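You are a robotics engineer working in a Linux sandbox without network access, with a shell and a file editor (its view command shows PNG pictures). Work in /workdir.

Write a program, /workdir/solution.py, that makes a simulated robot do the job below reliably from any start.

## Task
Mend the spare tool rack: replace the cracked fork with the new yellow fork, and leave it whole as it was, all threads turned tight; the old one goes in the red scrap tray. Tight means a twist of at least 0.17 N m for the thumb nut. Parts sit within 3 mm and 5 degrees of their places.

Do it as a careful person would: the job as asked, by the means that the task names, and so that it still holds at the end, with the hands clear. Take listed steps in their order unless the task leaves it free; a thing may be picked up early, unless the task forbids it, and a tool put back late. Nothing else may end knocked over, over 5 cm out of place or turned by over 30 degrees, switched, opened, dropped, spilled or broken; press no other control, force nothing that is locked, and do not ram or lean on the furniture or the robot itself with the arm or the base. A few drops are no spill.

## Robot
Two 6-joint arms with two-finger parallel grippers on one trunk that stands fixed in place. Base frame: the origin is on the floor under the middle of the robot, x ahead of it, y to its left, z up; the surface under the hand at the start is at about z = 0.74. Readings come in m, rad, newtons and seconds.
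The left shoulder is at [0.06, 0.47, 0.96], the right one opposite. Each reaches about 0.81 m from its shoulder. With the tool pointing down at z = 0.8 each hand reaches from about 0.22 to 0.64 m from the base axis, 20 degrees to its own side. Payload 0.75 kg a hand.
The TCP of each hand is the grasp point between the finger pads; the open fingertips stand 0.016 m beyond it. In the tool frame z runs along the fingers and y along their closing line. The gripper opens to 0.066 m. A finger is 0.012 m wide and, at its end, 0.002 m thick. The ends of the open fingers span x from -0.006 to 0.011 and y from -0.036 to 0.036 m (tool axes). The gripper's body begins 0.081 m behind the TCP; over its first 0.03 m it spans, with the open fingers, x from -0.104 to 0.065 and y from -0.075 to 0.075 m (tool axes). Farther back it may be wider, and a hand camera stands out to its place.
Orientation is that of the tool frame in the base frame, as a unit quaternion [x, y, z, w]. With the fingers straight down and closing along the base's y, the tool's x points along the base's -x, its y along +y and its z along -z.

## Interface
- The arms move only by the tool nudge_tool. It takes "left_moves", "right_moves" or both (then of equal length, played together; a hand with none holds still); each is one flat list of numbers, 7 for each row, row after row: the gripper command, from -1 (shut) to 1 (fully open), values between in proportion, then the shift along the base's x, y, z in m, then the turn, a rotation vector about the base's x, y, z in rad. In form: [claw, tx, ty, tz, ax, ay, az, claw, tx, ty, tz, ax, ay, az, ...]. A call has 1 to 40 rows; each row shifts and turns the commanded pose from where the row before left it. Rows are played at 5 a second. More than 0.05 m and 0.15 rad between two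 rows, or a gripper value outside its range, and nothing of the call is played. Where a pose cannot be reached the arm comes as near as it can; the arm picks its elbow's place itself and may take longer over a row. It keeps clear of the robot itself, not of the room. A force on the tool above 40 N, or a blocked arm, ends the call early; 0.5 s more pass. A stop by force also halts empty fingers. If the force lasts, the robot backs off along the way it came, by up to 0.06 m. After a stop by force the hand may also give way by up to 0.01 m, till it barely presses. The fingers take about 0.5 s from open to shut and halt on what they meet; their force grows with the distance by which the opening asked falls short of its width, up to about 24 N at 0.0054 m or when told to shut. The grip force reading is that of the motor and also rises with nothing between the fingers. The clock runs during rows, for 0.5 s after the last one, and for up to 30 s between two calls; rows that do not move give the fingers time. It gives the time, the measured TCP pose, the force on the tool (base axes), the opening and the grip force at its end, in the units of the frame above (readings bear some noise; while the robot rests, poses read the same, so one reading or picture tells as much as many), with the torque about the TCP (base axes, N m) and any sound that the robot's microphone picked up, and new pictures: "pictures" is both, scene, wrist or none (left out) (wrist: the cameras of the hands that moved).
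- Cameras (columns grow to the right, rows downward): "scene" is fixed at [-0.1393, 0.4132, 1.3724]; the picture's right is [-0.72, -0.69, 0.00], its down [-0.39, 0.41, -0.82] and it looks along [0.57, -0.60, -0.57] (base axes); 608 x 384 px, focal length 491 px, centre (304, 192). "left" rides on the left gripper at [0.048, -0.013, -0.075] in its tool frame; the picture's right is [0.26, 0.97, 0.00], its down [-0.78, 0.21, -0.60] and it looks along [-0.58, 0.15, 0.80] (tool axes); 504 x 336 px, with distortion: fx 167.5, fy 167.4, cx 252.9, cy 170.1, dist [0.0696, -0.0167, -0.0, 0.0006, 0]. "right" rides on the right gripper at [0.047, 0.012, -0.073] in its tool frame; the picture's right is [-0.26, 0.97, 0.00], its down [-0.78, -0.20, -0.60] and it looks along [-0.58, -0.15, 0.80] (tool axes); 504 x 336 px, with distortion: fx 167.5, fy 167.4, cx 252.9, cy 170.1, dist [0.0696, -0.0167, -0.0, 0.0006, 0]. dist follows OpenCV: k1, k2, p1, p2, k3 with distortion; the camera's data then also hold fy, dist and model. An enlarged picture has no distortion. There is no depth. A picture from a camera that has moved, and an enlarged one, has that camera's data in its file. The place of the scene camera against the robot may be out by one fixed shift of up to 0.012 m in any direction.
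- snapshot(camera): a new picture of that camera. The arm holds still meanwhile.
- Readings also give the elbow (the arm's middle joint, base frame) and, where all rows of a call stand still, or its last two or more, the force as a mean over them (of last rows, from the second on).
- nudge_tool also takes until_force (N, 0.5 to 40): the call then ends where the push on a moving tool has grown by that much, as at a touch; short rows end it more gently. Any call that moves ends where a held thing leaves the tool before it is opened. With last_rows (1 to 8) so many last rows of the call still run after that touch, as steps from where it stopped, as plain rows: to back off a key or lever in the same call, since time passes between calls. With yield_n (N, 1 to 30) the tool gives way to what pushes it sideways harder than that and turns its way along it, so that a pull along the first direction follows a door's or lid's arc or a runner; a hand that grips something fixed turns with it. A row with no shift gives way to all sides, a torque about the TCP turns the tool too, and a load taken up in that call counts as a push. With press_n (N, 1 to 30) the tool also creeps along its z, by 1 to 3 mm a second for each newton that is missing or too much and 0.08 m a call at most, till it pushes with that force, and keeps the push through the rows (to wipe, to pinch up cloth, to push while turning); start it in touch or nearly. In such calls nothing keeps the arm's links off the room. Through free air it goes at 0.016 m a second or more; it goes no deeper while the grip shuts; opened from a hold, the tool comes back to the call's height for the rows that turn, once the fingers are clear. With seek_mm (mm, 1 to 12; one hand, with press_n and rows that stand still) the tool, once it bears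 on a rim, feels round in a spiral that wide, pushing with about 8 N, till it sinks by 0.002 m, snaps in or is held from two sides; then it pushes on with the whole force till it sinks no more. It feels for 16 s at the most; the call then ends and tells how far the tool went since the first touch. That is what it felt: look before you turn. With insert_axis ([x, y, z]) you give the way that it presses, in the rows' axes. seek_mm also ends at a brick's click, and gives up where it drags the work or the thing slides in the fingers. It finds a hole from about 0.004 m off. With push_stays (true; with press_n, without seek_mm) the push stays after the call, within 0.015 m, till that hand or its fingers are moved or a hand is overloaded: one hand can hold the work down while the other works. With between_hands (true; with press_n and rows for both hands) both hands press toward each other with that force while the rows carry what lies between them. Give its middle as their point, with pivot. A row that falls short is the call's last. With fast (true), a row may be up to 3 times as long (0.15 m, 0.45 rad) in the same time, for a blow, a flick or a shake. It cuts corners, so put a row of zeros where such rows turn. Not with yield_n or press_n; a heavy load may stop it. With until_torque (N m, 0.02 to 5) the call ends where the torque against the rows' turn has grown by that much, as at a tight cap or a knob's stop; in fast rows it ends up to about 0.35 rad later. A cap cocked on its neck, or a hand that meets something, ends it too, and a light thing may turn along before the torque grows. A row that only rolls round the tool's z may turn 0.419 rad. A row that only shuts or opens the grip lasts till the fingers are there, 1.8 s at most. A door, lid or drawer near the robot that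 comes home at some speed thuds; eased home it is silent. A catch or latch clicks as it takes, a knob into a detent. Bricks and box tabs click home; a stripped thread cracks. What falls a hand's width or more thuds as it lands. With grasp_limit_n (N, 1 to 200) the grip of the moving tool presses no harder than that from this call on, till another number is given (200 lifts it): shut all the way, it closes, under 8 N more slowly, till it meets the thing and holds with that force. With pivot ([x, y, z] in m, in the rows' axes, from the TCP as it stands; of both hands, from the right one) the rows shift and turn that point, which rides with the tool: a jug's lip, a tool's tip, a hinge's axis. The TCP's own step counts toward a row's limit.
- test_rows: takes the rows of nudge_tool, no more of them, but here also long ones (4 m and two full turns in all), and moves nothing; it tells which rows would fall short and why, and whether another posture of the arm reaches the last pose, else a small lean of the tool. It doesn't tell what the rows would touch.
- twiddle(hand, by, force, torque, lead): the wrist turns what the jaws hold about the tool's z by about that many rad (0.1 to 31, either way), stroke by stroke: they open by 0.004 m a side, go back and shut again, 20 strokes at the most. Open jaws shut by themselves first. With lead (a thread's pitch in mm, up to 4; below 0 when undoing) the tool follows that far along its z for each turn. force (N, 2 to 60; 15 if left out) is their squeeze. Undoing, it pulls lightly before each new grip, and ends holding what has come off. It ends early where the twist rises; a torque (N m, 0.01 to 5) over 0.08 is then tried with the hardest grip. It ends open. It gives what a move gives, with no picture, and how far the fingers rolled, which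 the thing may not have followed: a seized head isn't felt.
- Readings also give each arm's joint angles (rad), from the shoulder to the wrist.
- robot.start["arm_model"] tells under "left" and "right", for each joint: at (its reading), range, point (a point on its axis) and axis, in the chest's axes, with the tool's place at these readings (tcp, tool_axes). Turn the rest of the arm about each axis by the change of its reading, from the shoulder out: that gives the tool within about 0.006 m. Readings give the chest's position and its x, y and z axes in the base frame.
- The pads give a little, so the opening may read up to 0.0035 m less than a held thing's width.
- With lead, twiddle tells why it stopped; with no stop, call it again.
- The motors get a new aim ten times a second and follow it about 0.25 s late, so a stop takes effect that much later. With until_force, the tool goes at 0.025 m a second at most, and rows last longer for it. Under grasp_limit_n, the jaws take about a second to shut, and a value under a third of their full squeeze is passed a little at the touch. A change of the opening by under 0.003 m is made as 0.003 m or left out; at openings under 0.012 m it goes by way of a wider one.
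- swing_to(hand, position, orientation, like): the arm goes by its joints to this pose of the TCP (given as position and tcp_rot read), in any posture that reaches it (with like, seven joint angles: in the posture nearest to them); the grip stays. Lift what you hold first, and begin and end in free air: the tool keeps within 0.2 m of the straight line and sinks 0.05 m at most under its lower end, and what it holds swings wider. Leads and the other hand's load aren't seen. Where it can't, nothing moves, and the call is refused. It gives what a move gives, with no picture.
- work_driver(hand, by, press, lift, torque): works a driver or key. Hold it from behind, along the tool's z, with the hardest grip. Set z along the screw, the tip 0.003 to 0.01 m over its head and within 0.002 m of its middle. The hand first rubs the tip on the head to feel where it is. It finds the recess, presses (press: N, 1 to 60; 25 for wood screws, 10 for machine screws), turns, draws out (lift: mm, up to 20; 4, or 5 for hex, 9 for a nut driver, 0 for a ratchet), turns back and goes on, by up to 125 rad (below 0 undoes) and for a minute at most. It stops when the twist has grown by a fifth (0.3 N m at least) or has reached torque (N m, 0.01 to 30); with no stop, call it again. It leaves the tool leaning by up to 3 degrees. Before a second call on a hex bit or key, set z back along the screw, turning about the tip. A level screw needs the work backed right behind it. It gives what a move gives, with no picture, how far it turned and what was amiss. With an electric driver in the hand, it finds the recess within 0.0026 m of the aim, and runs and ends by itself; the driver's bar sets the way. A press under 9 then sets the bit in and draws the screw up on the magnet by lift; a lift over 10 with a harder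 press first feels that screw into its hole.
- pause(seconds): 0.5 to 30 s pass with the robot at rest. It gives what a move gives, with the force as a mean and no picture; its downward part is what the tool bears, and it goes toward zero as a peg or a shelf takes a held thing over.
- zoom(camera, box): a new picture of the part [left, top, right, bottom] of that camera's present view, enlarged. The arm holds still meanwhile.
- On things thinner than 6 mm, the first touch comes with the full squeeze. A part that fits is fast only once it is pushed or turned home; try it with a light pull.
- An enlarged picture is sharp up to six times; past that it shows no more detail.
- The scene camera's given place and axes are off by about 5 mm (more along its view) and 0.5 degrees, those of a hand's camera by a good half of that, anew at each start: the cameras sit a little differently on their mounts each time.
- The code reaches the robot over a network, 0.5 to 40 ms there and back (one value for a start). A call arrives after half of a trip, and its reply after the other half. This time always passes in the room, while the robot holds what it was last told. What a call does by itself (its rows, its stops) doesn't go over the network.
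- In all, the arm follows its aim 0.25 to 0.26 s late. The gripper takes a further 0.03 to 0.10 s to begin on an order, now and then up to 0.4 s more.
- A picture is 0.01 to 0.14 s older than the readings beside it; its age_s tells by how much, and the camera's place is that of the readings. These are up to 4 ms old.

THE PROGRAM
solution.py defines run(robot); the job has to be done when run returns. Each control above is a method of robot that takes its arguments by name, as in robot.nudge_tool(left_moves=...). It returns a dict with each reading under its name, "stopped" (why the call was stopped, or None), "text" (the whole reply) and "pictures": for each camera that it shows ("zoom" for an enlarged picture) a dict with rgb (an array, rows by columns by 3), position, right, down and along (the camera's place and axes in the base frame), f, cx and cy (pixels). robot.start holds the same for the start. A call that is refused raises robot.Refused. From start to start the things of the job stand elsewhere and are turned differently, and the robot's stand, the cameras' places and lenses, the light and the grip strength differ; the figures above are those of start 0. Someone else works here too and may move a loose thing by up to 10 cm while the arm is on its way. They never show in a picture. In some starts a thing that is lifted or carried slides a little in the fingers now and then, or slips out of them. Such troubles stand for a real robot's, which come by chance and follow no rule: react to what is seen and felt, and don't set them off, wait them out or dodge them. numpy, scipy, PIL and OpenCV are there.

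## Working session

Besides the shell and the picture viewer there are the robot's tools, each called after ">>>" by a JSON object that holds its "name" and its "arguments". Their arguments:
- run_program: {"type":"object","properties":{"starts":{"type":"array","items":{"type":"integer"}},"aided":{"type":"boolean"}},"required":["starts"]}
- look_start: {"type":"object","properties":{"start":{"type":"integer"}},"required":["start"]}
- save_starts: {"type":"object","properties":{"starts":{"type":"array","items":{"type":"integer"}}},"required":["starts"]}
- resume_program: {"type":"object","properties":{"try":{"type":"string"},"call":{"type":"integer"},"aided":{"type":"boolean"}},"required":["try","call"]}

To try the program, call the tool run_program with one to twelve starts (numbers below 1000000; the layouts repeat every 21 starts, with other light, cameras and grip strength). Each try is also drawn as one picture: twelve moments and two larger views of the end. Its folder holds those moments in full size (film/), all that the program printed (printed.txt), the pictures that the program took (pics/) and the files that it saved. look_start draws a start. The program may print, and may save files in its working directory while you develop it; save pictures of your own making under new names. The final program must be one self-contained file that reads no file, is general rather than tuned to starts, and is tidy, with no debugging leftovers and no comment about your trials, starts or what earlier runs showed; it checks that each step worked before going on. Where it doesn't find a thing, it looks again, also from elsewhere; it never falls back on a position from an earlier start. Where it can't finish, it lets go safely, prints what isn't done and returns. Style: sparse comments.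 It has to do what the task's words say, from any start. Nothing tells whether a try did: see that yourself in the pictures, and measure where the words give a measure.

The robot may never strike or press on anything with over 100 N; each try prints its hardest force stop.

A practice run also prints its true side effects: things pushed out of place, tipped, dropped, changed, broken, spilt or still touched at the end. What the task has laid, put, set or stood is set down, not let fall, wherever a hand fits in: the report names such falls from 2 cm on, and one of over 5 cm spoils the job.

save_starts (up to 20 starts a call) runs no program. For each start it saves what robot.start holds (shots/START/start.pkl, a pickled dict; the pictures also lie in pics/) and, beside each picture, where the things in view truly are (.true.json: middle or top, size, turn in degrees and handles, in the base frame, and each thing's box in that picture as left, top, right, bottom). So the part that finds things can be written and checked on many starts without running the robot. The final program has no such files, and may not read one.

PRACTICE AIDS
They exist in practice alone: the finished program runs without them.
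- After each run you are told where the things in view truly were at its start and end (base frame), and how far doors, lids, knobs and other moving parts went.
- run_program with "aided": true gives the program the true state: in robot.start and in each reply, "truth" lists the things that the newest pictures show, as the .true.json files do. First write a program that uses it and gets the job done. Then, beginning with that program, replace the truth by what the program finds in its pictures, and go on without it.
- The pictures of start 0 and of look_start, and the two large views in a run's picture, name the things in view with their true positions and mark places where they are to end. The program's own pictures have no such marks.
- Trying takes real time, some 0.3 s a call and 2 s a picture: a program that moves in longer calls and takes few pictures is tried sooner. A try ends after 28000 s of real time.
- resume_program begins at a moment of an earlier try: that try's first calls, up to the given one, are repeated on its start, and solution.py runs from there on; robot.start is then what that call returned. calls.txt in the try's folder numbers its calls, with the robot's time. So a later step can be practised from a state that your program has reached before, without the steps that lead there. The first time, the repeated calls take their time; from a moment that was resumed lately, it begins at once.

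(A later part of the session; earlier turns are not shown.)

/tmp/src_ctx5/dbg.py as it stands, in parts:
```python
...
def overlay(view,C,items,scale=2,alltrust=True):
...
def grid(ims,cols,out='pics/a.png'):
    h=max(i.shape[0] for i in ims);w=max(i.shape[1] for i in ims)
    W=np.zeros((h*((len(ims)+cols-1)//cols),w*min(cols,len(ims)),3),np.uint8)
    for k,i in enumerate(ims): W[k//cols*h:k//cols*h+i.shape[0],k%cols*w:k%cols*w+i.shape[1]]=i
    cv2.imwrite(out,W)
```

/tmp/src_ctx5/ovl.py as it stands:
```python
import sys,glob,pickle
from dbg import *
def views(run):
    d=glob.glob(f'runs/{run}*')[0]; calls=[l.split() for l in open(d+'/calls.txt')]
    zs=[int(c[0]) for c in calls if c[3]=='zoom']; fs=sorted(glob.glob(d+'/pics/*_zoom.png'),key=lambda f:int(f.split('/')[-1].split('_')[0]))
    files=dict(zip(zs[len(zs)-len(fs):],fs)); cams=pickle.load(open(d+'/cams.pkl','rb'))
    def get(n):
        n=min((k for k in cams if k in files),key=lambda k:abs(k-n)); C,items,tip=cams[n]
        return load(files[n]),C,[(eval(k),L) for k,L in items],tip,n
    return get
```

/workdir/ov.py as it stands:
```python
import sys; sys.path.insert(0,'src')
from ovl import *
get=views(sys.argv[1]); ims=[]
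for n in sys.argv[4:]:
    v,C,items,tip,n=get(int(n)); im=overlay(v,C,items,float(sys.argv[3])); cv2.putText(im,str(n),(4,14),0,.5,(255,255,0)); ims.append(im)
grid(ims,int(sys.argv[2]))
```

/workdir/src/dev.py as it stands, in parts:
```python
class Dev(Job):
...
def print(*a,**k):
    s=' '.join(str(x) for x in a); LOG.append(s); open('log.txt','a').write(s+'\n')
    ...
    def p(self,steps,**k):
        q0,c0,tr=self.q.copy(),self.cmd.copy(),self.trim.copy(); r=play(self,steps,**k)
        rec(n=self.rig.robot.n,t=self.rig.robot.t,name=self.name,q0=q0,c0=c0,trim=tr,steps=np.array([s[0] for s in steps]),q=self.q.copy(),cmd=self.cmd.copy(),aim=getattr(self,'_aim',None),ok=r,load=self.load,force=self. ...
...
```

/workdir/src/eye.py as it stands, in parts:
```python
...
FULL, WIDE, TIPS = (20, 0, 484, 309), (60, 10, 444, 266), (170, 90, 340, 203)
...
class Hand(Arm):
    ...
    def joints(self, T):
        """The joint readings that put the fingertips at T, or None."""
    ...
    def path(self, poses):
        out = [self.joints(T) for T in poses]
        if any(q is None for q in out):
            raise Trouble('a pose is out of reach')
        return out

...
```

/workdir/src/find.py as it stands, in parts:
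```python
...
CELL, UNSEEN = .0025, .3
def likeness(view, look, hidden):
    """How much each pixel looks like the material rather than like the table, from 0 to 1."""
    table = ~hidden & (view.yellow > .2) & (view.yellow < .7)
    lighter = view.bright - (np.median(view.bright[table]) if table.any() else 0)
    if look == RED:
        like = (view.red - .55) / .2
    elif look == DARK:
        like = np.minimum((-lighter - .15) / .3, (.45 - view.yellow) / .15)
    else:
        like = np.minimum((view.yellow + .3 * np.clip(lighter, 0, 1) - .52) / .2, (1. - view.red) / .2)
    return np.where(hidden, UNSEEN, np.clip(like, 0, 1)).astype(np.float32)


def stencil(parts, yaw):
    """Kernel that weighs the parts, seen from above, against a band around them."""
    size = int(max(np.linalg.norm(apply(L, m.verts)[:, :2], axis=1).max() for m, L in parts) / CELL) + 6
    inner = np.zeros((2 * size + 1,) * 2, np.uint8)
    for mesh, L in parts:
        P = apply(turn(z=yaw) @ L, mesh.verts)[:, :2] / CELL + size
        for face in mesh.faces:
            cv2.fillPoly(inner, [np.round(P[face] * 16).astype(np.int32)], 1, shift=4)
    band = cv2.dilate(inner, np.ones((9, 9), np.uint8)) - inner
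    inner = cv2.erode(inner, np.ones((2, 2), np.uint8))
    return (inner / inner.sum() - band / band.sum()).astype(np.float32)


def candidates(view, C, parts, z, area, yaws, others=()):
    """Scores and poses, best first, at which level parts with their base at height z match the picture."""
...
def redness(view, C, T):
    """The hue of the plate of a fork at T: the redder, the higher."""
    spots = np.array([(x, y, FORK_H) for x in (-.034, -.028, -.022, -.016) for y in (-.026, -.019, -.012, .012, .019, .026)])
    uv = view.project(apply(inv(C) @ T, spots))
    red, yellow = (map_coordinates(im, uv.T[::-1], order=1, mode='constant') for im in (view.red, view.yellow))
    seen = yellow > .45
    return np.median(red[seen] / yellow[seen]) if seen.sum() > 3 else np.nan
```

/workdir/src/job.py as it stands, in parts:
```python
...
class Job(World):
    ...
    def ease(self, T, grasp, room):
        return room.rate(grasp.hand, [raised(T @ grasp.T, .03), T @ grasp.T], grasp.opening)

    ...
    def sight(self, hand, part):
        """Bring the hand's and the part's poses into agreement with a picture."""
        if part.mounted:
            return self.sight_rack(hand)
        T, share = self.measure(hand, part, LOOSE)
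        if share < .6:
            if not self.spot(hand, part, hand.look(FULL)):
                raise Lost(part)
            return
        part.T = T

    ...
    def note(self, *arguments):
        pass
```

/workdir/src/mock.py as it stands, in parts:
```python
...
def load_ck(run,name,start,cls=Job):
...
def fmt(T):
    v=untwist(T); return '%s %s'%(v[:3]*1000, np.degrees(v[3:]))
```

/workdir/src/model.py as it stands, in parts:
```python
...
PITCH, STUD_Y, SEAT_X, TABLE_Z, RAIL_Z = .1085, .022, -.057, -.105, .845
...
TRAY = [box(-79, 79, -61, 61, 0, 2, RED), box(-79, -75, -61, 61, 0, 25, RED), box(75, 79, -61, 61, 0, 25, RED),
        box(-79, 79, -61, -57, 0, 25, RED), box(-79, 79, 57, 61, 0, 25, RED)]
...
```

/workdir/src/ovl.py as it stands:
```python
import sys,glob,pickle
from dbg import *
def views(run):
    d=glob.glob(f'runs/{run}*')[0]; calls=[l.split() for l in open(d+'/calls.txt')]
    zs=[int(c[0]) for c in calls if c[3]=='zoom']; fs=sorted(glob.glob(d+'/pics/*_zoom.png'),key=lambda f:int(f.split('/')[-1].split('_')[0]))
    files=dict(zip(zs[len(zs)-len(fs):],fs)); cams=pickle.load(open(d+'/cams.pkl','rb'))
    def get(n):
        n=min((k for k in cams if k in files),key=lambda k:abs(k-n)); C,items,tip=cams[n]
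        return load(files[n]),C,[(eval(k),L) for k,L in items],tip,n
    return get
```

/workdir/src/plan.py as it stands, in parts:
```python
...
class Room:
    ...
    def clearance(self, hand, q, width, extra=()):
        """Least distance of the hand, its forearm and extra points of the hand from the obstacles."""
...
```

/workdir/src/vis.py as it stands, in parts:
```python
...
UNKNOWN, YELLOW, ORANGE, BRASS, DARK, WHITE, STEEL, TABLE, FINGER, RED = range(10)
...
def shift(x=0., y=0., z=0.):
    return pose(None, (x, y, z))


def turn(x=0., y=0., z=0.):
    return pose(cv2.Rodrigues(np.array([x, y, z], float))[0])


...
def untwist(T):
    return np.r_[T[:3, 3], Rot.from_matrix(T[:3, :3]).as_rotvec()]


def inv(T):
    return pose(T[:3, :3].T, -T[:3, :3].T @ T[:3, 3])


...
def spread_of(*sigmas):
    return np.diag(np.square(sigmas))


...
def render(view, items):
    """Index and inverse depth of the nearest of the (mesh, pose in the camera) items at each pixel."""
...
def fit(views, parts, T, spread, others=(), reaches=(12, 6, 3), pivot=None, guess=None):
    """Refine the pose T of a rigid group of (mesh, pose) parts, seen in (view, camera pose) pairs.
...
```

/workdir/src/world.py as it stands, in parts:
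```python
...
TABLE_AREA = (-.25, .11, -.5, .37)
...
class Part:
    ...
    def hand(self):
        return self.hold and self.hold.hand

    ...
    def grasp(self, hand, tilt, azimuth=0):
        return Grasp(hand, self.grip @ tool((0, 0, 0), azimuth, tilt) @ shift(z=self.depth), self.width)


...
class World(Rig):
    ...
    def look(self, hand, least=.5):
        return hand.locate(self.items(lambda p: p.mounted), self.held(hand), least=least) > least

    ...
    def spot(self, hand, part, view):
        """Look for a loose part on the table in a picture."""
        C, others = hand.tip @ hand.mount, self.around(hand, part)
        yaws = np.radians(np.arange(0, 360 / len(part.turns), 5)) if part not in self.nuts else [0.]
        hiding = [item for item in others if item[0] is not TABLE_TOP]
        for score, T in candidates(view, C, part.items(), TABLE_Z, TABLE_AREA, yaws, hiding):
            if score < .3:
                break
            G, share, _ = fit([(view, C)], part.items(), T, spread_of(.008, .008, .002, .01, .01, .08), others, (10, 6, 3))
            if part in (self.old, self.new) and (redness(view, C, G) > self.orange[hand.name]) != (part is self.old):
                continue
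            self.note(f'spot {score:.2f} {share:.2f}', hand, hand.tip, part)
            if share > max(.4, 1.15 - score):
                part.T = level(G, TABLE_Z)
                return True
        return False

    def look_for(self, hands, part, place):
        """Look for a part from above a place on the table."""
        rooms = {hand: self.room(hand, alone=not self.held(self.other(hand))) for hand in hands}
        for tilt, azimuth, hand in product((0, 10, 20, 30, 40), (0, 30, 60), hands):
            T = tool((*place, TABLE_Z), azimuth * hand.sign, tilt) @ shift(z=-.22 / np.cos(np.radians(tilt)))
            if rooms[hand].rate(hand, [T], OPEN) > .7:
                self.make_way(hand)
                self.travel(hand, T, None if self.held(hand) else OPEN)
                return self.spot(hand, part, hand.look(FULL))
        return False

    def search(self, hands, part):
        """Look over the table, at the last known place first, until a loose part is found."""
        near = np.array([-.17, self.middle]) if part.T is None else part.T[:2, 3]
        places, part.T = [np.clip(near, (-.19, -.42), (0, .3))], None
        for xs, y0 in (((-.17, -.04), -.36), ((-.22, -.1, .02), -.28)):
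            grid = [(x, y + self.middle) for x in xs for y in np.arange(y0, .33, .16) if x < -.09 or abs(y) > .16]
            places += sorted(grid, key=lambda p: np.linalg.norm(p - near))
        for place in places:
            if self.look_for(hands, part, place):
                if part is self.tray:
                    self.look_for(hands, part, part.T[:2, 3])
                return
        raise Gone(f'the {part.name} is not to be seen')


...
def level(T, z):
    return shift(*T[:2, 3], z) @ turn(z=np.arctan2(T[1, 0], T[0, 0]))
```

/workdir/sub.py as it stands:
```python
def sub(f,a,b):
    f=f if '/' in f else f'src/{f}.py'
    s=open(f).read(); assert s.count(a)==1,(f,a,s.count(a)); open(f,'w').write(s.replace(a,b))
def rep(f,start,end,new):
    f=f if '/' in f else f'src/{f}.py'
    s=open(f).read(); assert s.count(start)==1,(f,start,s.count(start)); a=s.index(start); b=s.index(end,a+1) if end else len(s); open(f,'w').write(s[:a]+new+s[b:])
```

```bash
cd /workdir && grep -v "    look" runs/035_start111/log.txt | cut -c1-200 | head -90
```

```text
VIEW 0 4 30
    measure 289 thumb nut 1.00 [ 0.1 -0.6  0. ] [-0.  0. -0.]
VIEW 0 20 0
    measure 292 thumb nut 1.00 [-0.3 -0.2  0. ] [-0.  0. -0.]
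292   796 true      [0. 0. 0.] [0. 0. 0.] w66.0 | [-179.9 -113.   -98. ] [   0.   -0. -180.] | ['[-178. -114.  -98.] yaw -160 tilt 0']
=== tip_down_thumb call 293 t 796
    measure 296 thumb nut 0.98 [ 0.1  0.3 -1.2] [-0.1 -0.  -0. ]
    measure 300 thumb nut 0.91 [-0.5  0.2 -0. ] [-0. -0. -0.]
    measure 305 thumb nut 0.99 [ 0.4 -0.1  0.1] [ 0.  0. -0.]
315   828 down      [0.9 1.2 0.7] [ 0.2 -0.4  0.2] w34.0 | [-179.9 -113.3  -99.3] [  0.   -0.1 180. ] | ['[-178. -114.  -98.] yaw -160 tilt 0']
321   834 lift      [ 0.2 -0.6 11.5] [-0.2  0.1  0.1] w20.5
    measure 322 thumb nut 0.97 [0. 0. 0.] [-0.  0. -0.]
322   834 held      [ 1.  -0.5 11.9] [-0.4  0.1 -0. ] w20.5 | [-180.2 -113.6  -87.4] [  0.2   0.5 180. ] | ['[-179. -114.  -86.] yaw -161 tilt 0']
    measure 326 thumb nut 0.90 [ 0.   0.  -0.3] [-0.   0.1  0. ]
333   866 set True  [ 2.3  2.  -0.4] [ 0.3 -0.8 -0. ] w19.5
    measure 337 thumb nut 0.93 [ 1.   0.2 -0.7] [ 0. -0.  0.]
337   870 lies      [-1.  -1.6 28.5] [-0.5  0.6  0.1] w34.7 | [-126.7  -74.8  -98.2] [  0.    0.  140.3] | ['[-124.  -76.  -95.] yaw -39 tilt 90']
VIEW 1 35 0
    measure 342 thumb nut 1.00 [ 0.4 -0.6 -0.2] [-0.   0.  -0.1]
VIEW 1 35 -40
    measure 345 thumb nut 1.00 [ 0.1 -0.3 -0.3] [0. 0. 0.]
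345   880 true      [0. 0. 0.] [0. 0. 0.] w66.0 | [-126.7  -74.8  -98.2] [  0.    0.  140.3] | ['[-124.  -76.  -95.] yaw -39 tilt 90']
=== tip_down_thumb call 346 t 880
    measure 349 thumb nut 0.99 [-0.  -0.1 -0.2] [ 0.  0. -0.]
    measure 353 thumb nut 1.00 [-0.3  0.  -0.1] [-0. -0. -0.]
    measure 360 thumb nut 0.96 [-0.2 -0.1 -0. ] [ 0. -0.  0.]
366   904 down      [0.7 0.1 0.7] [ 0.1 -0.4 -0.2] w34.0 | [-126.2  -75.   -98.5] [  0.    0.  140.3] | ['[-124.  -76.  -95.] yaw -39 tilt 90']
369   906 lift      [-1.  -0.9  9.8] [-0.5  0.5 -0. ] w19.5
    measure 370 thumb nut 0.87 [-0.1  0.2  0.4] [-0.1 -0.5  0.1]
370   906 held      [-0.3 -0.6  9.7] [-0.6  0.5 -0. ] w19.5 | [-125.8  -74.9  -88.3] [  0.9   0.7 140.4] | ['[-124.  -76.  -85.] yaw -40 tilt 90']
    measure 373 thumb nut 0.80 [-0.   0.  -0.1] [ 0.  0. -0.]
381   926 set True  [ 1.4  0.2 -0.6] [-0.1 -0.5 -0.1] w19.5
    measure 385 thumb nut 1.00 [-0.1 -0.1 -1.5] [-0.   0.   0.1]
385   930 lies      [ 0.  -0.7 28.2] [-0.4  0.2 -0.2] w34.3 | [-124.8  -78.4  -99. ] [ -0.    0.  140.1] | ['[-122.  -79.  -95.] yaw -40 tilt 90']
    measure 390 thumb nut 0.98 [ 0.   0.  -0.1] [ 0.  0. -0.]
    measure 393 thumb nut 0.99 [-0.3 -0.2  0.1] [0. 0. 0.]
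    measure 396 thumb nut 0.98 [-0.  -0.1 -0. ] [-0.  0. -0.]
399   945 down      [ 1.   0.9 -0.2] [ 0.3 -0.1 -0. ] w34.3 | [-124.4  -78.4  -99. ] [ -0.   0. 140.] | ['[-122.  -79.  -95.] yaw -40 tilt 90']
403   949 lift      [-0.6 -0.9 10.6] [-0.3  0.4  0.2] w19.5
    measure 404 thumb nut 0.74 [0.1 0.2 1. ] [-0.1 -0.1  0.1]
404   949 held      [-0.1 -1.  10.4] [-0.5  0.4  0.1] w19.5 | [-124.5  -79.2  -87.6] [  0.4   0.5 140.3] | ['[-123.  -80.  -84.] yaw -39 tilt 90']
    measure 408 thumb nut 0.69 [ 0.  0. -0.] [-0.  0.  0.]
415   972 set True  [ 1.2  0.4 -0.7] [ 0.  -0.6 -0.1] w19.5
    measure 419 thumb nut 0.93 [ 0.9 -0.1 -0.7] [ 0. -0.  0.]
419   976 lies      [-0.1 -1.  28.2] [-0.3  0.2  0.2] w34.3 | [-125.8  -77.7  -98.2] [  0.   -0.  139.9] | ['[-123.  -79.  -95.] yaw -40 tilt 90']
    measure 424 thumb nut 0.99 [ 0.  -0.2 -0.2] [ 0. -0.  0.]
    measure 427 thumb nut 0.99 [-0.2 -0.1 -0.1] [ 0. -0. -0.]
    measure 430 thumb nut 0.98 [-0.1  0.2 -0. ] [-0.  0.  0.]
438   997 down      [ 0.  -0.9 -0.3] [ 0.1 -0.1  0.1] w34.3 | [-125.6  -77.8  -98.6] [  0.    0.  139.9] | ['[-123.  -79.  -95.] yaw -40 tilt 90']
441   999 lift      [-0.2 -1.3 10.5] [ 0.  -0.  -0.1] w19.5
    measure 442 thumb nut 0.81 [-0.4  0.2  0.8] [-0.1 -0.1  0.1]
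442   999 held      [ 0.1 -1.2 10.1] [-0.2 -0.  -0.1] w19.5 | [-124.9  -78.9  -87.7] [ -0.    0.1 139.8] | ['[-123.  -80.  -84.] yaw -40 tilt 90']
    measure 445 thumb nut 0.73 [-0.  0. -0.] [-0. -0. -0.]
452  1021 set True  [ 1.7  1.  -0.8] [ 0.2 -0.6 -0.1] w19.5
    measure 456 thumb nut 0.92 [ 0.9 -0.1 -0.6] [ 0. -0.  0.]
456  1025 lies      [ 0.1  0.  28.7] [-0.1  0.   0.1] w34.7 | [-125.3  -76.8  -98.1] [  0.   -0.  139.9] | ['[-122.  -78.  -95.] yaw -40 tilt 90']
    measure 461 thumb nut 0.94 [-0.  -0.2 -0.1] [ 0.  0. -0.]
    measure 464 thumb nut 0.99 [-0.1  0.1 -0.2] [ 0. -0. -0.]
    measure 469 thumb nut 0.94 [-0.4  0.1  0. ] [ 0. -0. -0.]
475  1046 down      [ 0.5  0.2 -0.6] [ 0.  -0.1  0.1] w34.7 | [-124.9  -77.2  -98.4] [  0.    0.  139.9] | ['[-122.  -78.  -95.] yaw -40 tilt 90']
478  1049 lift      [ 0.5  0.3 12.2] [ 0.1 -0.2  0. ] w19.5
    measure 479 thumb nut 0.75 [-0.2  0.   0.5] [-0.  -0.1  0. ]
479  1049 held      [ 0.8  0.3 12.1] [-0.2 -0.2  0. ] w19.5 | [-123.5  -76.4  -85.8] [ -0.1   0.1 140. ] | ['[-121.  -77.  -82.] yaw -40 tilt 90']
    measure 482 thumb nut 0.69 [-0.   0.   0.1] [-0. -0.  0.]
489  1071 set True  [ 1.2  1.7 -0.4] [-0.1 -0.4  0.1] w19.5
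    measure 493 thumb nut 1.00 [-0.4  0.1 -1.5] [0.  0.  0.2]
493  1075 lies      [-0.2  0.9 30.7] [-0.2  0.2  0.2] w34.7 | [-125.1  -77.6  -99. ] [ -0.    0.  140.3] | ['[-123.  -78.  -95.] yaw -40 tilt 90']
    measure 498 thumb nut 1.00 [-0.1  0.  -0.1] [-0.  0. -0.]
    measure 501 thumb nut 1.00 [-0.   0.1 -0.1] [0. 0. 0.]
    measure 504 thumb nut 1.00 [-0.2 -0.1  0.2] [-0.  0.  0.]
514  1099 down      [0.5 0.5 0.7] [ 0.1 -0.2  0. ] w34.7 | [-124.9  -77.8  -99. ] [ -0.    0.  140.3] | ['[-123.  -78.  -95.] yaw -40 tilt 90']
517  1102 lift      [ 0.1 -0.6 12.7] [ 0.  -0.1 -0.1] w19.5
    measure 518 thumb nut 0.74 [-0.2  0.   0.5] [-0. -0.  0.]
518  1102 held      [ 0.5 -0.5 12.4] [-0.1 -0.1 -0.2] w19.5 | [-123.6  -77.7  -86.2] [ -0.1   0.2 140.1] | ['[-123.  -78.  -82.] yaw -40 tilt 90']
    measure 522 thumb nut 0.84 [0.2 0.4 0.2] [-0.1 -0.6  0.1]
528  1123 set True  [ 1.2  0.9 -1. ] [-0.1 -0.4 -0.1] w19.5
    measure 532 thumb nut 0.98 [ 1.2 -0.1 -0.9] [ 0. -0. -0.]
532  1127 lies      [ 0.3 -0.4 30.2] [-0.3  0.3  0.2] w34.7 | [-126.1  -76.7  -98.4] [  0.   -0.  139.8] | ['[-123.  -78.  -95.] yaw -40 tilt 90']
    measure 537 thumb nut 1.00 [ 0.1 -0.1 -0.2] [ 0.  0. -0.]
    measure 540 thumb nut 1.00 [-0.2  0.  -0.1] [-0. -0.  0.]
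    measure 544 thumb nut 0.98 [-0.2  0.1  0.1] [0. 0. 0.]
547  1143 down      [ 0.5 -0.1  0.1] [-0.2 -0.   0.2] w34.7 | [-125.8  -76.9  -98.5] [  0.    0.  139.8] | ['[-123.  -78.  -95.] yaw -40 tilt 90']
550  1145 lift      [ 0.4  0.3 12.2] [-0. -0. -0.] w19.5
    measure 551 thumb nut 0.78 [-0.2  0.   0.4] [-0.  -0.1  0. ]
551  1145 held      [ 1.1  0.3 12.2] [-0.2 -0.1 -0.1] w19.5 | [-124.2  -76.2  -85.9] [ -0.1   0.1 139.8] | ['[-123.  -77.  -83.] yaw -40 tilt 90']
    measure 555 thumb nut 0.72 [0. 0. 0.] [-0. -0.  0.]
561  1163 set True  [ 1.1  0.7 -0.7] [-0.1 -0.2  0.2] w19.5
    measure 565 thumb nut 0.95 [ 0.5 -0.3 -0.6] [ 0. -0.  0.]
565  1167 lies      [ 1.   0.4 30. ] [-0.2  0.   0.1] w34.3 | [-125.6  -77.3  -98.1] [  0.    0.  140.3] | ['[-123.  -79.  -95.] yaw -40 tilt 90']
    measure 570 thumb nut 0.96 [ 0.1 -0.1 -0.1] [ 0.  0. -0.]
```

```bash
cd /workdir && cat > /tmp/t10.py <<'EOF'
import sys; sys.path.insert(0,'src')
from mock import *
w=load_ck('035_start111','346_tip_down_thumb',6); nut=w.nuts[0]; h=w.worker
print(fmt(nut.T),nut.lie,nut.turns)
room=w.room(h,nut,alone=True)
for place in ((-.125,-.076),(-.17,-.16),(-.185,0),(-.17,-.08)):
  for tilt,a in ((46,0),(-30,180)):
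    g=nut.grasp(h,tilt,a); row=[]
    for yaw in range(-180,180,20):
        T=shift(*place,TABLE_Z)@turn(z=np.radians(yaw)); q=h.joints(T@g.T)
        row.append('  -  ' if q is None else '%2d/%2d'%(w.ease(T,g,room)*10,np.clip(room.clearance(h,q,.034)*1000,-9,99)))
    print(place,tilt,' '.join(row))
print(fmt(h.base), [fmt(p.T) for p in w.parts if p.T is not None])
EOF
python3 /tmp/t10.py
```

```text
[-126.7  -74.8 -105.2] [  0.    0.  140.3] 1 range(0, 360, 180)
(-0.125, -0.076) 46  0/-9  0/-9   -    0/-9  0/-7  0/ 0  0/ 0 10/14  7/10  7/10  7/10   -     -    0/ 3  0/-4  0/-9  0/-9  0/-9
(-0.125, -0.076) -30  0/-9  0/-9  0/-9  0/-9  0/-3  0/-3  0/-3  0/-3  0/-9  0/-9  0/-9   -    0/-3  0/-5  0/-7  0/-9  0/-9  0/-9
(-0.17, -0.16) 46  0/-9   -     -    0/-9  0/ 0  0/ 1  0/-9  0/-9  0/-9  0/-9   -     -     -     -    0/ 0  4/ 7  0/ 0  0/-5
(-0.17, -0.16) -30  0/-9  0/-9  0/-9  0/-3  0/-3  0/ 0  0/-3  0/-9  0/-9  0/-9  0/-9   -    2/ 5  5/ 8 10/14  0/ 0  0/-1  0/-3
(-0.185, 0) 46  0/ 0  0/ 0   -     -     -    0/-9  0/-9  0/-9  0/-9  0/-9  0/-9  0/-9   -    0/ 0  0/10  0/-2  0/-9  0/-8
(-0.185, 0) -30  0/-9  0/-9  0/-6  0/-3  1/ 4  0/-3  0/-9  0/-9  0/-9  0/-9  0/-9  0/-9   -    0/ 3  1/ 4  0/-3  0/-6  0/-9
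(-0.17, -0.08) 46  0/-9  0/-6   -    0/ 0  0/ 0  3/ 7  0/-9  0/-9  0/-9  0/-9  0/-9   -     -     -    0/ 0  0/-5  0/-9  0/-9
(-0.17, -0.08) -30  0/-9  0/-9  0/-9  0/-3  0/-3  0/ 3  0/-8  0/-9  0/-9  0/-9  0/-9  0/-9  0/ 5  0/ 0  0/-3  0/-3  0/-3  0/-9
[-448.5  127.3 -845. ] [ 0.   0.  -3.8] ['[0. 0. 0.] [0. 0. 0.]', '[-191.   -55.4 -108.8] [   0.     0.1 -100.1]', '[0. 0. 9.] [0. 0. 0.]', '[-126.7  -74.8 -105.2] [  0.    0.  140.3]', '[-183.7 -159.2 -105.2] [  0.   -0.  -20.7]', '[-173.7   91.2    7.2] [ 0.2 -1.3 -0.7]', '[-118.5 -294.5 -105. ] [ 0.   0.  92.2]']
```

```bash
cd /workdir && grep "tray" runs/034_start111/log.txt | cut -c1-150; grep -h -B1 "spot.*tray \[" runs/034*/log.txt | cut -c1-100 | head -60
```

```text
    spot 50 scrap tray False
    spot 53 scrap tray [-118.5 -294.5 -105. ] [ 0.   0.  92.2]
    spot 56 scrap tray False
    measure 360 scrap tray 0.26 [ 0.1 -1.1  8.9] [-0.2  0.2  6.4]
    spot 361 scrap tray [ -75.3 -252.6 -105. ] [ 0.   0.  88.9]
the scrap tray is not where it should be
    spot 392 scrap tray [-100.4 -276.9 -105. ] [0.  0.  0.7]
    spot 395 scrap tray [-101.6 -280.1 -105. ] [0.  0.  0.6]
    measure 1146 scrap tray 1.00 [-0.   0.1  5.3] [-0.1  0.   0.2]
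    measure 1168 scrap tray 1.00 [-0.6 -0.1  0.1] [-0.   0.  -0.1]
 34    83 spot 0.60 0.78 [0. 0. 0.] [0. 0. 0.] w65.9
    spot 34 scrap tray [ -97.4 -286.2 -105. ] [ 0.   0.  -0.1]
 37    90 spot 0.50 0.86 [0. 0. 0.] [0. 0. 0.] w65.9
    spot 37 scrap tray [ -95.4 -280.2 -105. ] [  0.    0.  178.5]
--
 44   122 spot 0.57 0.79 [0. 0. 0.] [0. 0. 0.] w66.0
    spot 44 scrap tray [ -98.  -279.8 -105. ] [0.  0.  1.1]
 47   126 spot 0.60 0.91 [0. 0. 0.] [0. 0. 0.] w66.0
    spot 47 scrap tray [ -97.2 -280.2 -105. ] [0.  0.  0.9]
--
 35    98 spot 0.63 0.90 [0. 0. 0.] [0. 0. 0.] w66.0
    spot 35 scrap tray [ -98.8 -278.4 -105. ] [0.  0.  0.5]
--
 39   110 spot 0.43 0.98 [0. 0. 0.] [0. 0. 0.] w66.0
    spot 39 scrap tray [ -99.7 -281.8 -105. ] [0.  0.  0.8]
--
 44   114 spot 0.45 0.80 [0. 0. 0.] [0. 0. 0.] w66.0
    spot 44 scrap tray [ -99.2 -281.8 -105. ] [0.  0.  0.9]
--
 47   118 spot 0.41 0.97 [0. 0. 0.] [0. 0. 0.] w66.0
    spot 47 scrap tray [ -99. -284. -105.] [  0.    0.  179.7]
--
533  1241 spot 0.38 0.85 [0. 0. 0.] [0. 0. 0.] w63.1
    spot 533 scrap tray [-103.3 -284.2 -105. ] [ 0.   0.  -0.8]
--
 47   131 spot 0.38 0.99 [0. 0. 0.] [0. 0. 0.] w66.0
    spot 47 scrap tray [ -95.9 -280.1 -105. ] [0.  0.  0.5]
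--
 50   136 spot 0.38 0.94 [0. 0. 0.] [0. 0. 0.] w66.0
    spot 50 scrap tray [ -94.5 -279.7 -105. ] [  0.    0.  178.4]
--
 53   134 spot 0.75 0.53 [0. 0. 0.] [0. 0. 0.] w66.0
    spot 53 scrap tray [-118.5 -294.5 -105. ] [ 0.   0.  92.2]
--
361   928 spot 0.30 0.86 [0. 0. 0.] [0. 0. 0.] w63.0
    spot 361 scrap tray [ -75.3 -252.6 -105. ] [ 0.   0.  88.9]
--
392  1017 spot 0.50 0.96 [0. 0. 0.] [0. 0. 0.] w66.0
    spot 392 scrap tray [-100.4 -276.9 -105. ] [0.  0.  0.7]
--
395  1020 spot 0.44 0.92 [0. 0. 0.] [0. 0. 0.] w66.0
    spot 395 scrap tray [-101.6 -280.1 -105. ] [0.  0.  0.6]
```

```bash
cd /workdir && sed -i 's/^    calls=.*$/&/' ov.py && python3 - <<'EOF'
import sys; sys.path.insert(0,'src')
from ovl import *
from job import *
ims=[]
for run,call in (('034_start111',53),('034_start111',56),('034_start111',361),('034_start108',513),('034_start108',44),('034_start102',34)):
    v,C,items,tip,n=views(run)(call)
    hid=[i for i in items if i[0].look not in(TABLE,RED)]
    index,_=render(v,[(m,inv(C)@L) for m,L in hid]); hidden=index>=0
    lk=likeness(v,RED,hidden)
    im=overlay(v,C,[i for i in items if i[0].look==RED],1)
    ims+=[im,cv2.cvtColor((lk*255).astype(np.uint8),cv2.COLOR_GRAY2BGR)]
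grid([cv2.resize(i,None,fx=.8,fy=.8) for i in ims],4)
EOF
```

```text
(no output)
```

View /workdir/pics/a.png

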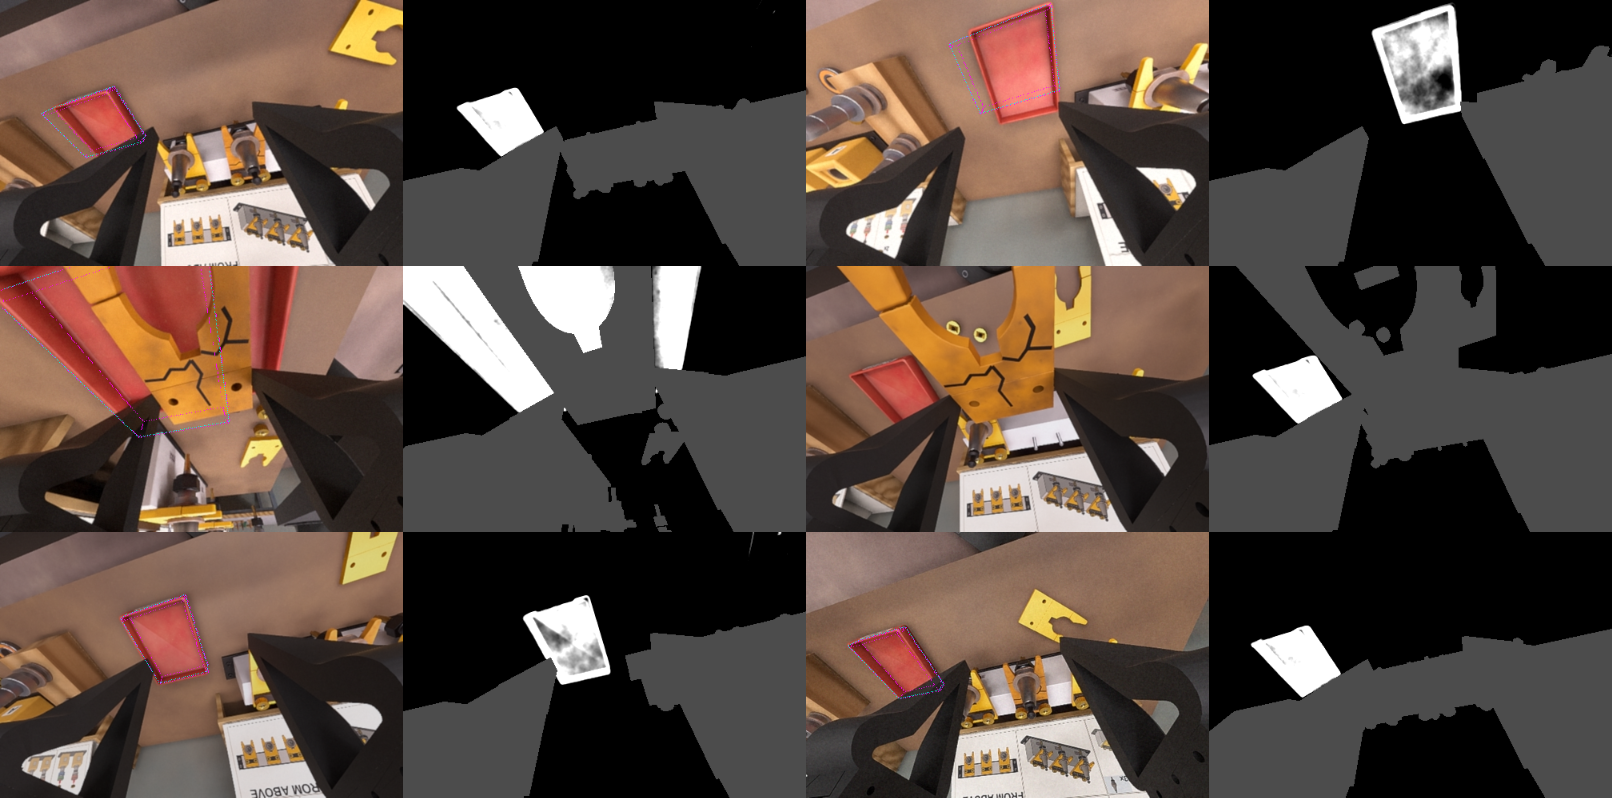

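```bash
cd /workdir && PYTHONPATH=. python3 - <<'EOF'
from sub import sub, rep
sub('src/find.py','''    lighter = view.bright - (np.median(view.bright[table]) if table.any() else 0)
    if look == RED:
        like = (view.red - .55) / .2
''','''    lighter, redder = (image - (np.median(image[table]) if table.any() else 0)
                       for image in (view.bright, view.red - .6 * view.yellow))
    if look == RED:
        like = (redder - .12) / .12
''')
rep('src/world.py','        for score, T in candidates(view, C, part.items()','    def look_for','''        best = 1.15, None
        for score, T in candidates(view, C, part.items(), TABLE_Z, TABLE_AREA, yaws, hiding):
            if score < .3:
                break
            G, share, _ = fit([(view, C)], part.items(), T, spread_of(.008, .008, .002, .01, .01, .08), others, (10, 6, 3))
            self.note(f'spot {score:.2f} {share:.2f}', hand, hand.tip, part)
            if part in (self.old, self.new) and (redness(view, C, G) > self.orange[hand.name]) != (part is self.old):
                continue
            best = max(best, (score + share * (share > .4), G), key=first)
        if best[1] is not None:
            part.T = level(best[1], TABLE_Z)
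        return best[1] is not None

''')
sub('src/world.py','''            if self.look_for(hands, part, place):
                if part is self.tray:
                    self.look_for(hands, part, part.T[:2, 3])
                return
''','''            if self.look_for(hands, part, place) and (part is not self.tray or self.look_for(hands, part, part.T[:2, 3])):
                return
''')
sub('src/job.py','if not self.spot(hand, part, hand.look(FULL)):','if part is self.tray or not self.spot(hand, part, hand.look(FULL)):')
EOF
cat > /tmp/t6.py <<'EOF'
import sys; sys.path.insert(0,'src')
from ovl import *
from job import *
from mock import fmt
import pickle,glob,re
from multiprocessing import Pool
def one(d):
    run=d[5:]; out=[]
    try: get=views(run)
    except Exception: return out
    calls=[int(m.group(1)) for l in open(d+'/log.txt') if (m:=re.match(r' +spot (\d+) scrap',l))][:7]
    for call in calls:
        v,C,items,tip,n=get(call)
        items=[(m,L) for m,L in items if m.look!=RED]
        hid=[i for i in items if i[0].look!=TABLE]; parts=[(m,np.eye(4)) for m in TRAY]
        s=''
        for score,T in candidates(v,C,parts,TABLE_Z,TABLE_AREA,np.radians(np.arange(0,360,5)),hid):
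            if score<.3: break
            G,share,_=fit([(v,C)],parts,T,spread_of(.008,.008,.002,.01,.01,.08),items,(10,6,3))
            s+='| %.2f %.2f (%d %d %d) '%(score,share,*G[:2,3]*1000,(np.degrees(untwist(G)[5])+45)%180-45)
        if s: out.append(f'{run} {n} '+s)
    return out
if __name__=='__main__':
    with Pool(2) as p:
        for o in p.map(one,sorted(glob.glob('runs/03[034]*'))): print('\n'.join(o))
EOF
OMP_NUM_THREADS=1 python3 /tmp/t6.py
```

```text
030_start0 33 | 0.75 0.50 (-119 -300 89) | 0.57 0.62 (-100 -289 0) | 0.54 0.19 (-145 -300 89) 
030_start0 36 | 0.59 0.47 (-77 -297 89) | 0.57 0.41 (-120 -296 89) | 0.57 0.51 (-77 -266 89) 
030_start16 34 | 0.63 0.69 (-116 -294 93) | 0.52 0.28 (-118 -259 94) | 0.46 0.17 (-96 -275 -24) 
030_start16 38 | 0.60 0.43 (-75 -293 89) | 0.60 0.42 (-112 -293 89) | 0.57 0.47 (-74 -262 88) 
030_start5 35 | 0.61 0.87 (-99 -279 0) | 0.46 0.51 (-117 -297 90) | 0.45 0.04 (-124 -264 -24) 
030_start5 39 | 0.60 0.91 (-97 -280 -1) | 0.57 0.43 (-78 -295 90) | 0.56 0.39 (-116 -295 89) 
030_start6 35 | 0.75 0.47 (-116 -293 92) | 0.56 0.42 (-99 -306 -2) | 0.55 0.04 (-143 -281 79) 
030_start6 38 | 0.59 0.93 (-102 -278 1) | 0.58 0.43 (-81 -293 90) | 0.57 0.40 (-123 -293 89) 
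033_start100 34 | 0.62 0.89 (-100 -278 0) | 0.47 0.05 (-80 -277 -24) | 0.46 0.02 (-125 -260 -20) 
033_start100 38 | 0.61 0.40 (-77 -263 87) | 0.58 0.43 (-117 -294 89) | 0.54 0.90 (-98 -280 0) 
033_start101 33 | 0.76 0.52 (-118 -298 90) | 0.57 0.66 (-99 -286 0) | 0.53 0.02 (-145 -282 79) 
033_start101 36 | 0.77 0.48 (-117 -297 91) | 0.57 0.02 (-142 -286 79) | 0.52 0.18 (-121 -311 105) 
033_start101 44 | 0.61 0.50 (-116 -296 89) | 0.57 0.91 (-98 -279 0) | 0.54 0.77 (-93 -280 1) 
033_start101 47 | 0.60 0.45 (-76 -294 89) | 0.57 0.47 (-76 -261 89) | 0.57 0.40 (-119 -294 89) 
033_start102 34 | 0.74 0.44 (-115 -299 90) | 0.59 0.64 (-97 -286 0) | 0.54 0.18 (-141 -299 89) 
033_start102 37 | 0.59 0.42 (-76 -295 89) | 0.57 0.40 (-118 -294 89) | 0.56 0.45 (-75 -264 90) 
033_start103 33 | 0.60 0.89 (-101 -278 0) | 0.51 0.12 (-88 -268 -25) | 0.43 0.16 (-100 -244 5) 
033_start103 37 | 0.60 0.42 (-76 -295 89) | 0.58 0.49 (-76 -264 90) | 0.58 0.41 (-119 -295 89) 
033_start104 34 | 0.58 0.29 (-112 -287 99) | 0.52 0.29 (-100 -257 3) | 0.47 0.43 (-88 -292 93) 
033_start104 37 | 0.65 0.27 (-118 -277 92) | 0.49 0.03 (-94 -277 85) | 0.47 0.04 (-141 -280 78) 
033_start104 44 | 0.60 0.57 (-115 -298 90) | 0.55 0.84 (-96 -281 0) | 0.54 0.46 (-115 -265 90) 
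033_start104 47 | 0.65 1.00 (-91 -280 0) | 0.61 0.44 (-72 -297 91) | 0.52 0.18 (-91 -306 0) 
033_start104 50 | 0.60 0.43 (-75 -296 90) | 0.57 0.42 (-75 -263 89) | 0.57 0.90 (-95 -281 0) 
033_start105 33 | 0.78 0.48 (-116 -295 93) | 0.56 0.06 (-145 -290 83) | 0.54 0.16 (-119 -306 100) 
033_start105 36 | 0.76 0.56 (-117 -298 90) | 0.57 0.09 (-144 -296 95) | 0.51 0.54 (-116 -300 89) 
033_start105 39 | 0.61 0.47 (-118 -294 89) | 0.60 0.44 (-75 -294 89) | 0.56 0.79 (-100 -277 0) 
033_start106 35 | 0.65 0.88 (-98 -278 0) | 0.50 0.24 (-78 -291 96) | 0.47 0.54 (-116 -296 90) 
033_start106 39 | 0.60 0.43 (-81 -295 89) | 0.59 0.97 (-100 -278 -1) | 0.58 0.42 (-80 -262 89) 
033_start107 46 | 0.60 0.51 (-116 -297 90) | 0.59 0.39 (-116 -264 89) | 0.56 0.78 (-93 -279 0) 
033_start107 49 | 0.62 0.90 (-94 -280 0) | 0.57 0.44 (-76 -295 90) | 0.55 0.07 (-112 -283 80) 
033_start108 33 | 0.78 0.57 (-119 -299 90) | 0.57 0.05 (-145 -289 83) | 0.54 0.21 (-109 -313 -10) 
033_start108 36 | 0.78 0.54 (-119 -297 92) | 0.56 0.02 (-147 -286 79) | 0.54 0.12 (-127 -310 104) 
033_start108 44 | 0.61 0.54 (-118 -298 89) | 0.60 0.40 (-118 -264 88) | 0.56 0.81 (-100 -280 0) 
033_start108 47 | 0.59 0.44 (-79 -296 89) | 0.58 0.45 (-79 -266 90) | 0.57 0.39 (-122 -296 89) 
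033_start109 33 | 0.76 0.52 (-118 -299 90) | 0.58 0.47 (-99 -309 0) | 0.53 0.13 (-123 -306 9) 
033_start109 36 | 0.78 0.50 (-117 -298 92) | 0.57 0.01 (-143 -284 79) | 0.53 0.14 (-106 -313 -10) 
033_start109 44 | 0.61 0.57 (-115 -298 90) | 0.56 0.90 (-96 -280 0) | 0.55 0.50 (-74 -298 90) 
033_start109 47 | 0.65 0.99 (-91 -279 0) | 0.60 0.42 (-71 -296 91) | 0.53 0.12 (-86 -295 -13) 
033_start109 50 | 0.60 0.46 (-74 -295 90) | 0.57 0.41 (-117 -295 89) | 0.57 0.80 (-96 -281 0) 
033_start110 35 | 0.58 0.80 (-99 -281 0) | 0.51 0.17 (-74 -292 96) | 0.44 0.58 (-119 -299 90) 
033_start110 39 | 0.43 0.41 (-117 -299 90) | 0.42 0.48 (-117 -260 89) | 0.39 0.08 (-146 -273 101) 

034_start102 34 | 0.73 0.41 (-115 -298 90) | 0.59 0.61 (-97 -286 0) | 0.54 0.21 (-141 -298 89) 
034_start102 37 | 0.59 0.46 (-75 -294 89) | 0.58 0.42 (-118 -294 89) | 0.57 0.45 (-75 -264 89) 
034_start105 33 | 0.78 0.50 (-116 -295 94) | 0.56 0.02 (-145 -289 83) | 0.53 0.27 (-118 -304 97) 
034_start105 36 | 0.76 0.55 (-117 -298 90) | 0.56 0.05 (-145 -291 83) | 0.51 0.56 (-117 -299 89) 
034_start105 44 | 0.60 0.54 (-116 -296 89) | 0.59 0.39 (-115 -263 89) | 0.56 0.83 (-95 -279 0) 
034_start105 47 | 0.60 0.44 (-75 -294 89) | 0.57 0.45 (-75 -264 90) | 0.57 0.93 (-95 -279 -1) 
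034_start106 35 | 0.65 0.93 (-98 -278 0) | 0.51 0.28 (-77 -291 96) | 0.49 0.57 (-116 -296 90) 
034_start106 39 | 0.60 0.43 (-79 -295 89) | 0.58 0.94 (-99 -280 -1) | 0.58 0.42 (-79 -262 89) 
034_start108 33 | 0.78 0.58 (-119 -300 90) | 0.57 0.05 (-145 -290 83) | 0.54 0.18 (-109 -313 -10) 
034_start108 36 | 0.78 0.47 (-118 -297 92) | 0.55 0.00 (-147 -285 79) | 0.54 0.11 (-127 -310 105) 
034_start108 44 | 0.60 0.48 (-117 -298 89) | 0.56 0.73 (-99 -281 0) | 0.55 0.51 (-76 -299 89) 
034_start108 47 | 0.59 0.45 (-78 -301 90) | 0.58 0.47 (-78 -267 90) | 0.57 0.39 (-121 -301 89) 
034_start108 500 | 0.38 0.52 (-121 -266 90) | 0.35 0.11 (-146 -272 115) | 0.33 0.90 (-103 -285 0) 
034_start109 33 | 0.76 0.51 (-118 -300 90) | 0.58 0.48 (-100 -309 0) | 0.53 0.19 (-143 -300 89) 
034_start109 36 | 0.77 0.45 (-117 -298 92) | 0.57 0.01 (-143 -284 79) | 0.53 0.20 (-107 -313 -10) 
034_start109 44 | 0.61 0.54 (-115 -298 90) | 0.56 0.93 (-97 -280 0) | 0.55 0.53 (-74 -298 90) 
034_start109 47 | 0.65 1.00 (-91 -280 0) | 0.60 0.42 (-72 -297 91) | 0.52 0.17 (-95 -307 0) 
034_start109 50 | 0.59 0.46 (-74 -296 90) | 0.57 0.41 (-117 -296 89) | 0.57 0.81 (-96 -281 0) 
034_start111 50 | 0.76 0.49 (-118 -294 91) | 0.55 0.93 (-99 -280 0) | 0.54 0.02 (-145 -281 79) 
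034_start111 53 | 0.77 0.53 (-118 -294 92) | 0.56 0.01 (-144 -280 80) | 0.53 0.11 (-125 -305 104) 
034_start111 56 | 0.59 0.47 (-124 -297 90) | 0.58 0.98 (-102 -279 0) | 0.58 0.48 (-124 -263 90) 
034_start111 361 | 0.31 0.16 (-62 -255 73) 
034_start111 392 | 0.67 0.97 (-100 -277 0) | 0.57 0.43 (-82 -293 90) | 0.54 0.16 (-91 -295 -16) 
034_start111 395 | 0.62 0.93 (-101 -280 0) | 0.57 0.44 (-81 -293 90) | 0.55 0.34 (-123 -293 89) 
```

```bash
cd /workdir && PYTHONPATH=. python3 - <<'EOF'
from sub import sub, rep
sub('src/find.py','for m, L in parts) / CELL) + 6','for m, L in parts) / CELL) + 12')
sub('src/find.py','''    band = cv2.dilate(inner, np.ones((9, 9), np.uint8)) - inner
''','''    band = cv2.dilate(inner, None, iterations=max(4, int(np.sqrt(inner.sum()) / 5) - 1)) - inner
''')
EOF
OMP_NUM_THREADS=1 python3 /tmp/t6.py | cut -c1-110 | awk 'NR%2==0'
```

```text
030_start0 36 | 0.79 0.69 (-100 -281 -2) | 0.62 0.61 (-114 -283 0) | 0.61 0.44 (-69 -282 -2) 
030_start16 38 | 0.78 0.90 (-93 -279 0) | 0.65 0.62 (-100 -279 -1) | 0.62 0.40 (-65 -278 -2) 
030_start5 39 | 0.80 0.87 (-97 -280 -1) | 0.61 0.42 (-78 -295 90) | 0.61 0.62 (-115 -281 1) 
030_start6 38 | 0.80 0.76 (-102 -277 -2) | 0.62 0.55 (-73 -278 1) | 0.62 0.64 (-120 -278 2) 
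033_start100 38 | 0.80 0.77 (-98 -279 -1) | 0.63 0.75 (-101 -277 0) | 0.63 0.41 (-70 -279 -3) 
033_start101 36 | 0.79 0.48 (-117 -297 91) | 0.62 0.01 (-142 -289 100) | 0.60 0.18 (-121 -311 105) 
033_start101 47 | 0.80 0.84 (-96 -278 -2) | 0.63 0.80 (-101 -280 0) | 0.61 0.45 (-76 -294 89) 
033_start102 37 | 0.79 0.89 (-95 -280 -1) | 0.63 0.65 (-112 -281 1) | 0.61 0.53 (-67 -280 -1) 
033_start103 37 | 0.80 0.77 (-96 -279 -2) | 0.64 0.79 (-102 -281 0) | 0.61 0.42 (-76 -295 89) 
033_start104 37 | 0.70 0.28 (-118 -277 92) | 0.53 0.89 (-99 -277 0) | 0.53 0.54 (-117 -295 90) 
033_start104 47 | 0.76 1.00 (-91 -280 0) | 0.66 0.59 (-64 -280 0) | 0.58 0.08 (-78 -304 54) 
033_start105 33 | 0.81 0.56 (-117 -298 90) | 0.60 0.11 (-122 -309 105) | 0.60 0.06 (-145 -290 83) 
033_start105 39 | 0.82 0.79 (-100 -277 0) | 0.64 0.81 (-100 -277 0) | 0.63 0.50 (-67 -280 -2) 
033_start106 39 | 0.81 0.97 (-100 -278 -1) | 0.62 0.51 (-72 -280 -2) | 0.62 0.69 (-117 -281 1) 
033_start107 49 | 0.80 0.92 (-96 -279 -1) | 0.62 0.42 (-76 -295 90) | 0.61 0.53 (-103 -278 1) 
033_start108 36 | 0.78 0.55 (-119 -299 89) | 0.61 0.00 (-147 -287 100) | 0.60 0.12 (-127 -310 104) 
033_start108 47 | 0.79 0.86 (-100 -282 0) | 0.61 0.46 (-73 -282 -2) | 0.61 0.61 (-117 -282 0) 
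033_start109 36 | 0.81 0.50 (-117 -298 92) | 0.61 0.12 (-122 -308 105) | 0.61 0.02 (-142 -289 79) 
033_start109 47 | 0.77 0.99 (-91 -279 0) | 0.66 0.57 (-64 -280 0) | 0.58 0.12 (-84 -301 -21) 
033_start110 35 | 0.63 0.80 (-99 -281 0) | 0.57 0.13 (-78 -278 -24) | 0.49 0.05 (-122 -267 -15) 

034_start102 37 | 0.80 0.97 (-96 -280 0) | 0.62 0.96 (-96 -280 0) | 0.62 0.52 (-68 -280 -1) 
034_start105 36 | 0.77 0.56 (-117 -297 90) | 0.63 0.03 (-144 -288 100) | 0.59 0.57 (-117 -299 90) 
034_start105 47 | 0.80 0.93 (-95 -279 -1) | 0.62 0.68 (-101 -279 0) | 0.62 0.54 (-67 -279 0) 
034_start106 39 | 0.81 0.96 (-98 -279 -1) | 0.63 0.68 (-104 -281 0) | 0.62 0.43 (-79 -295 89) 
034_start108 36 | 0.78 0.53 (-118 -300 90) | 0.63 0.00 (-145 -287 100) | 0.61 0.11 (-127 -310 105) 
034_start108 47 | 0.79 0.98 (-99 -284 0) | 0.62 0.80 (-103 -283 0) | 0.61 0.45 (-78 -301 90) 
034_start109 33 | 0.81 0.49 (-117 -299 91) | 0.61 0.15 (-114 -312 110) | 0.60 0.05 (-142 -289 79) 
034_start109 44 | 0.78 0.87 (-96 -281 1) | 0.64 0.71 (-89 -281 1) | 0.62 0.46 (-115 -298 89) 
034_start109 50 | 0.79 0.88 (-95 -281 -1) | 0.62 0.61 (-112 -282 0) | 0.61 0.43 (-74 -296 90) 
034_start111 53 | 0.78 0.53 (-118 -294 92) | 0.62 0.01 (-145 -282 99) | 0.60 0.11 (-125 -305 104) 
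034_start111 361 | 0.32 0.08 (-63 -254 85) 
034_start111 395 | 0.80 0.80 (-100 -278 -1) | 0.61 0.50 (-72 -279 1) | 0.61 0.98 (-102 -279 1) 
```

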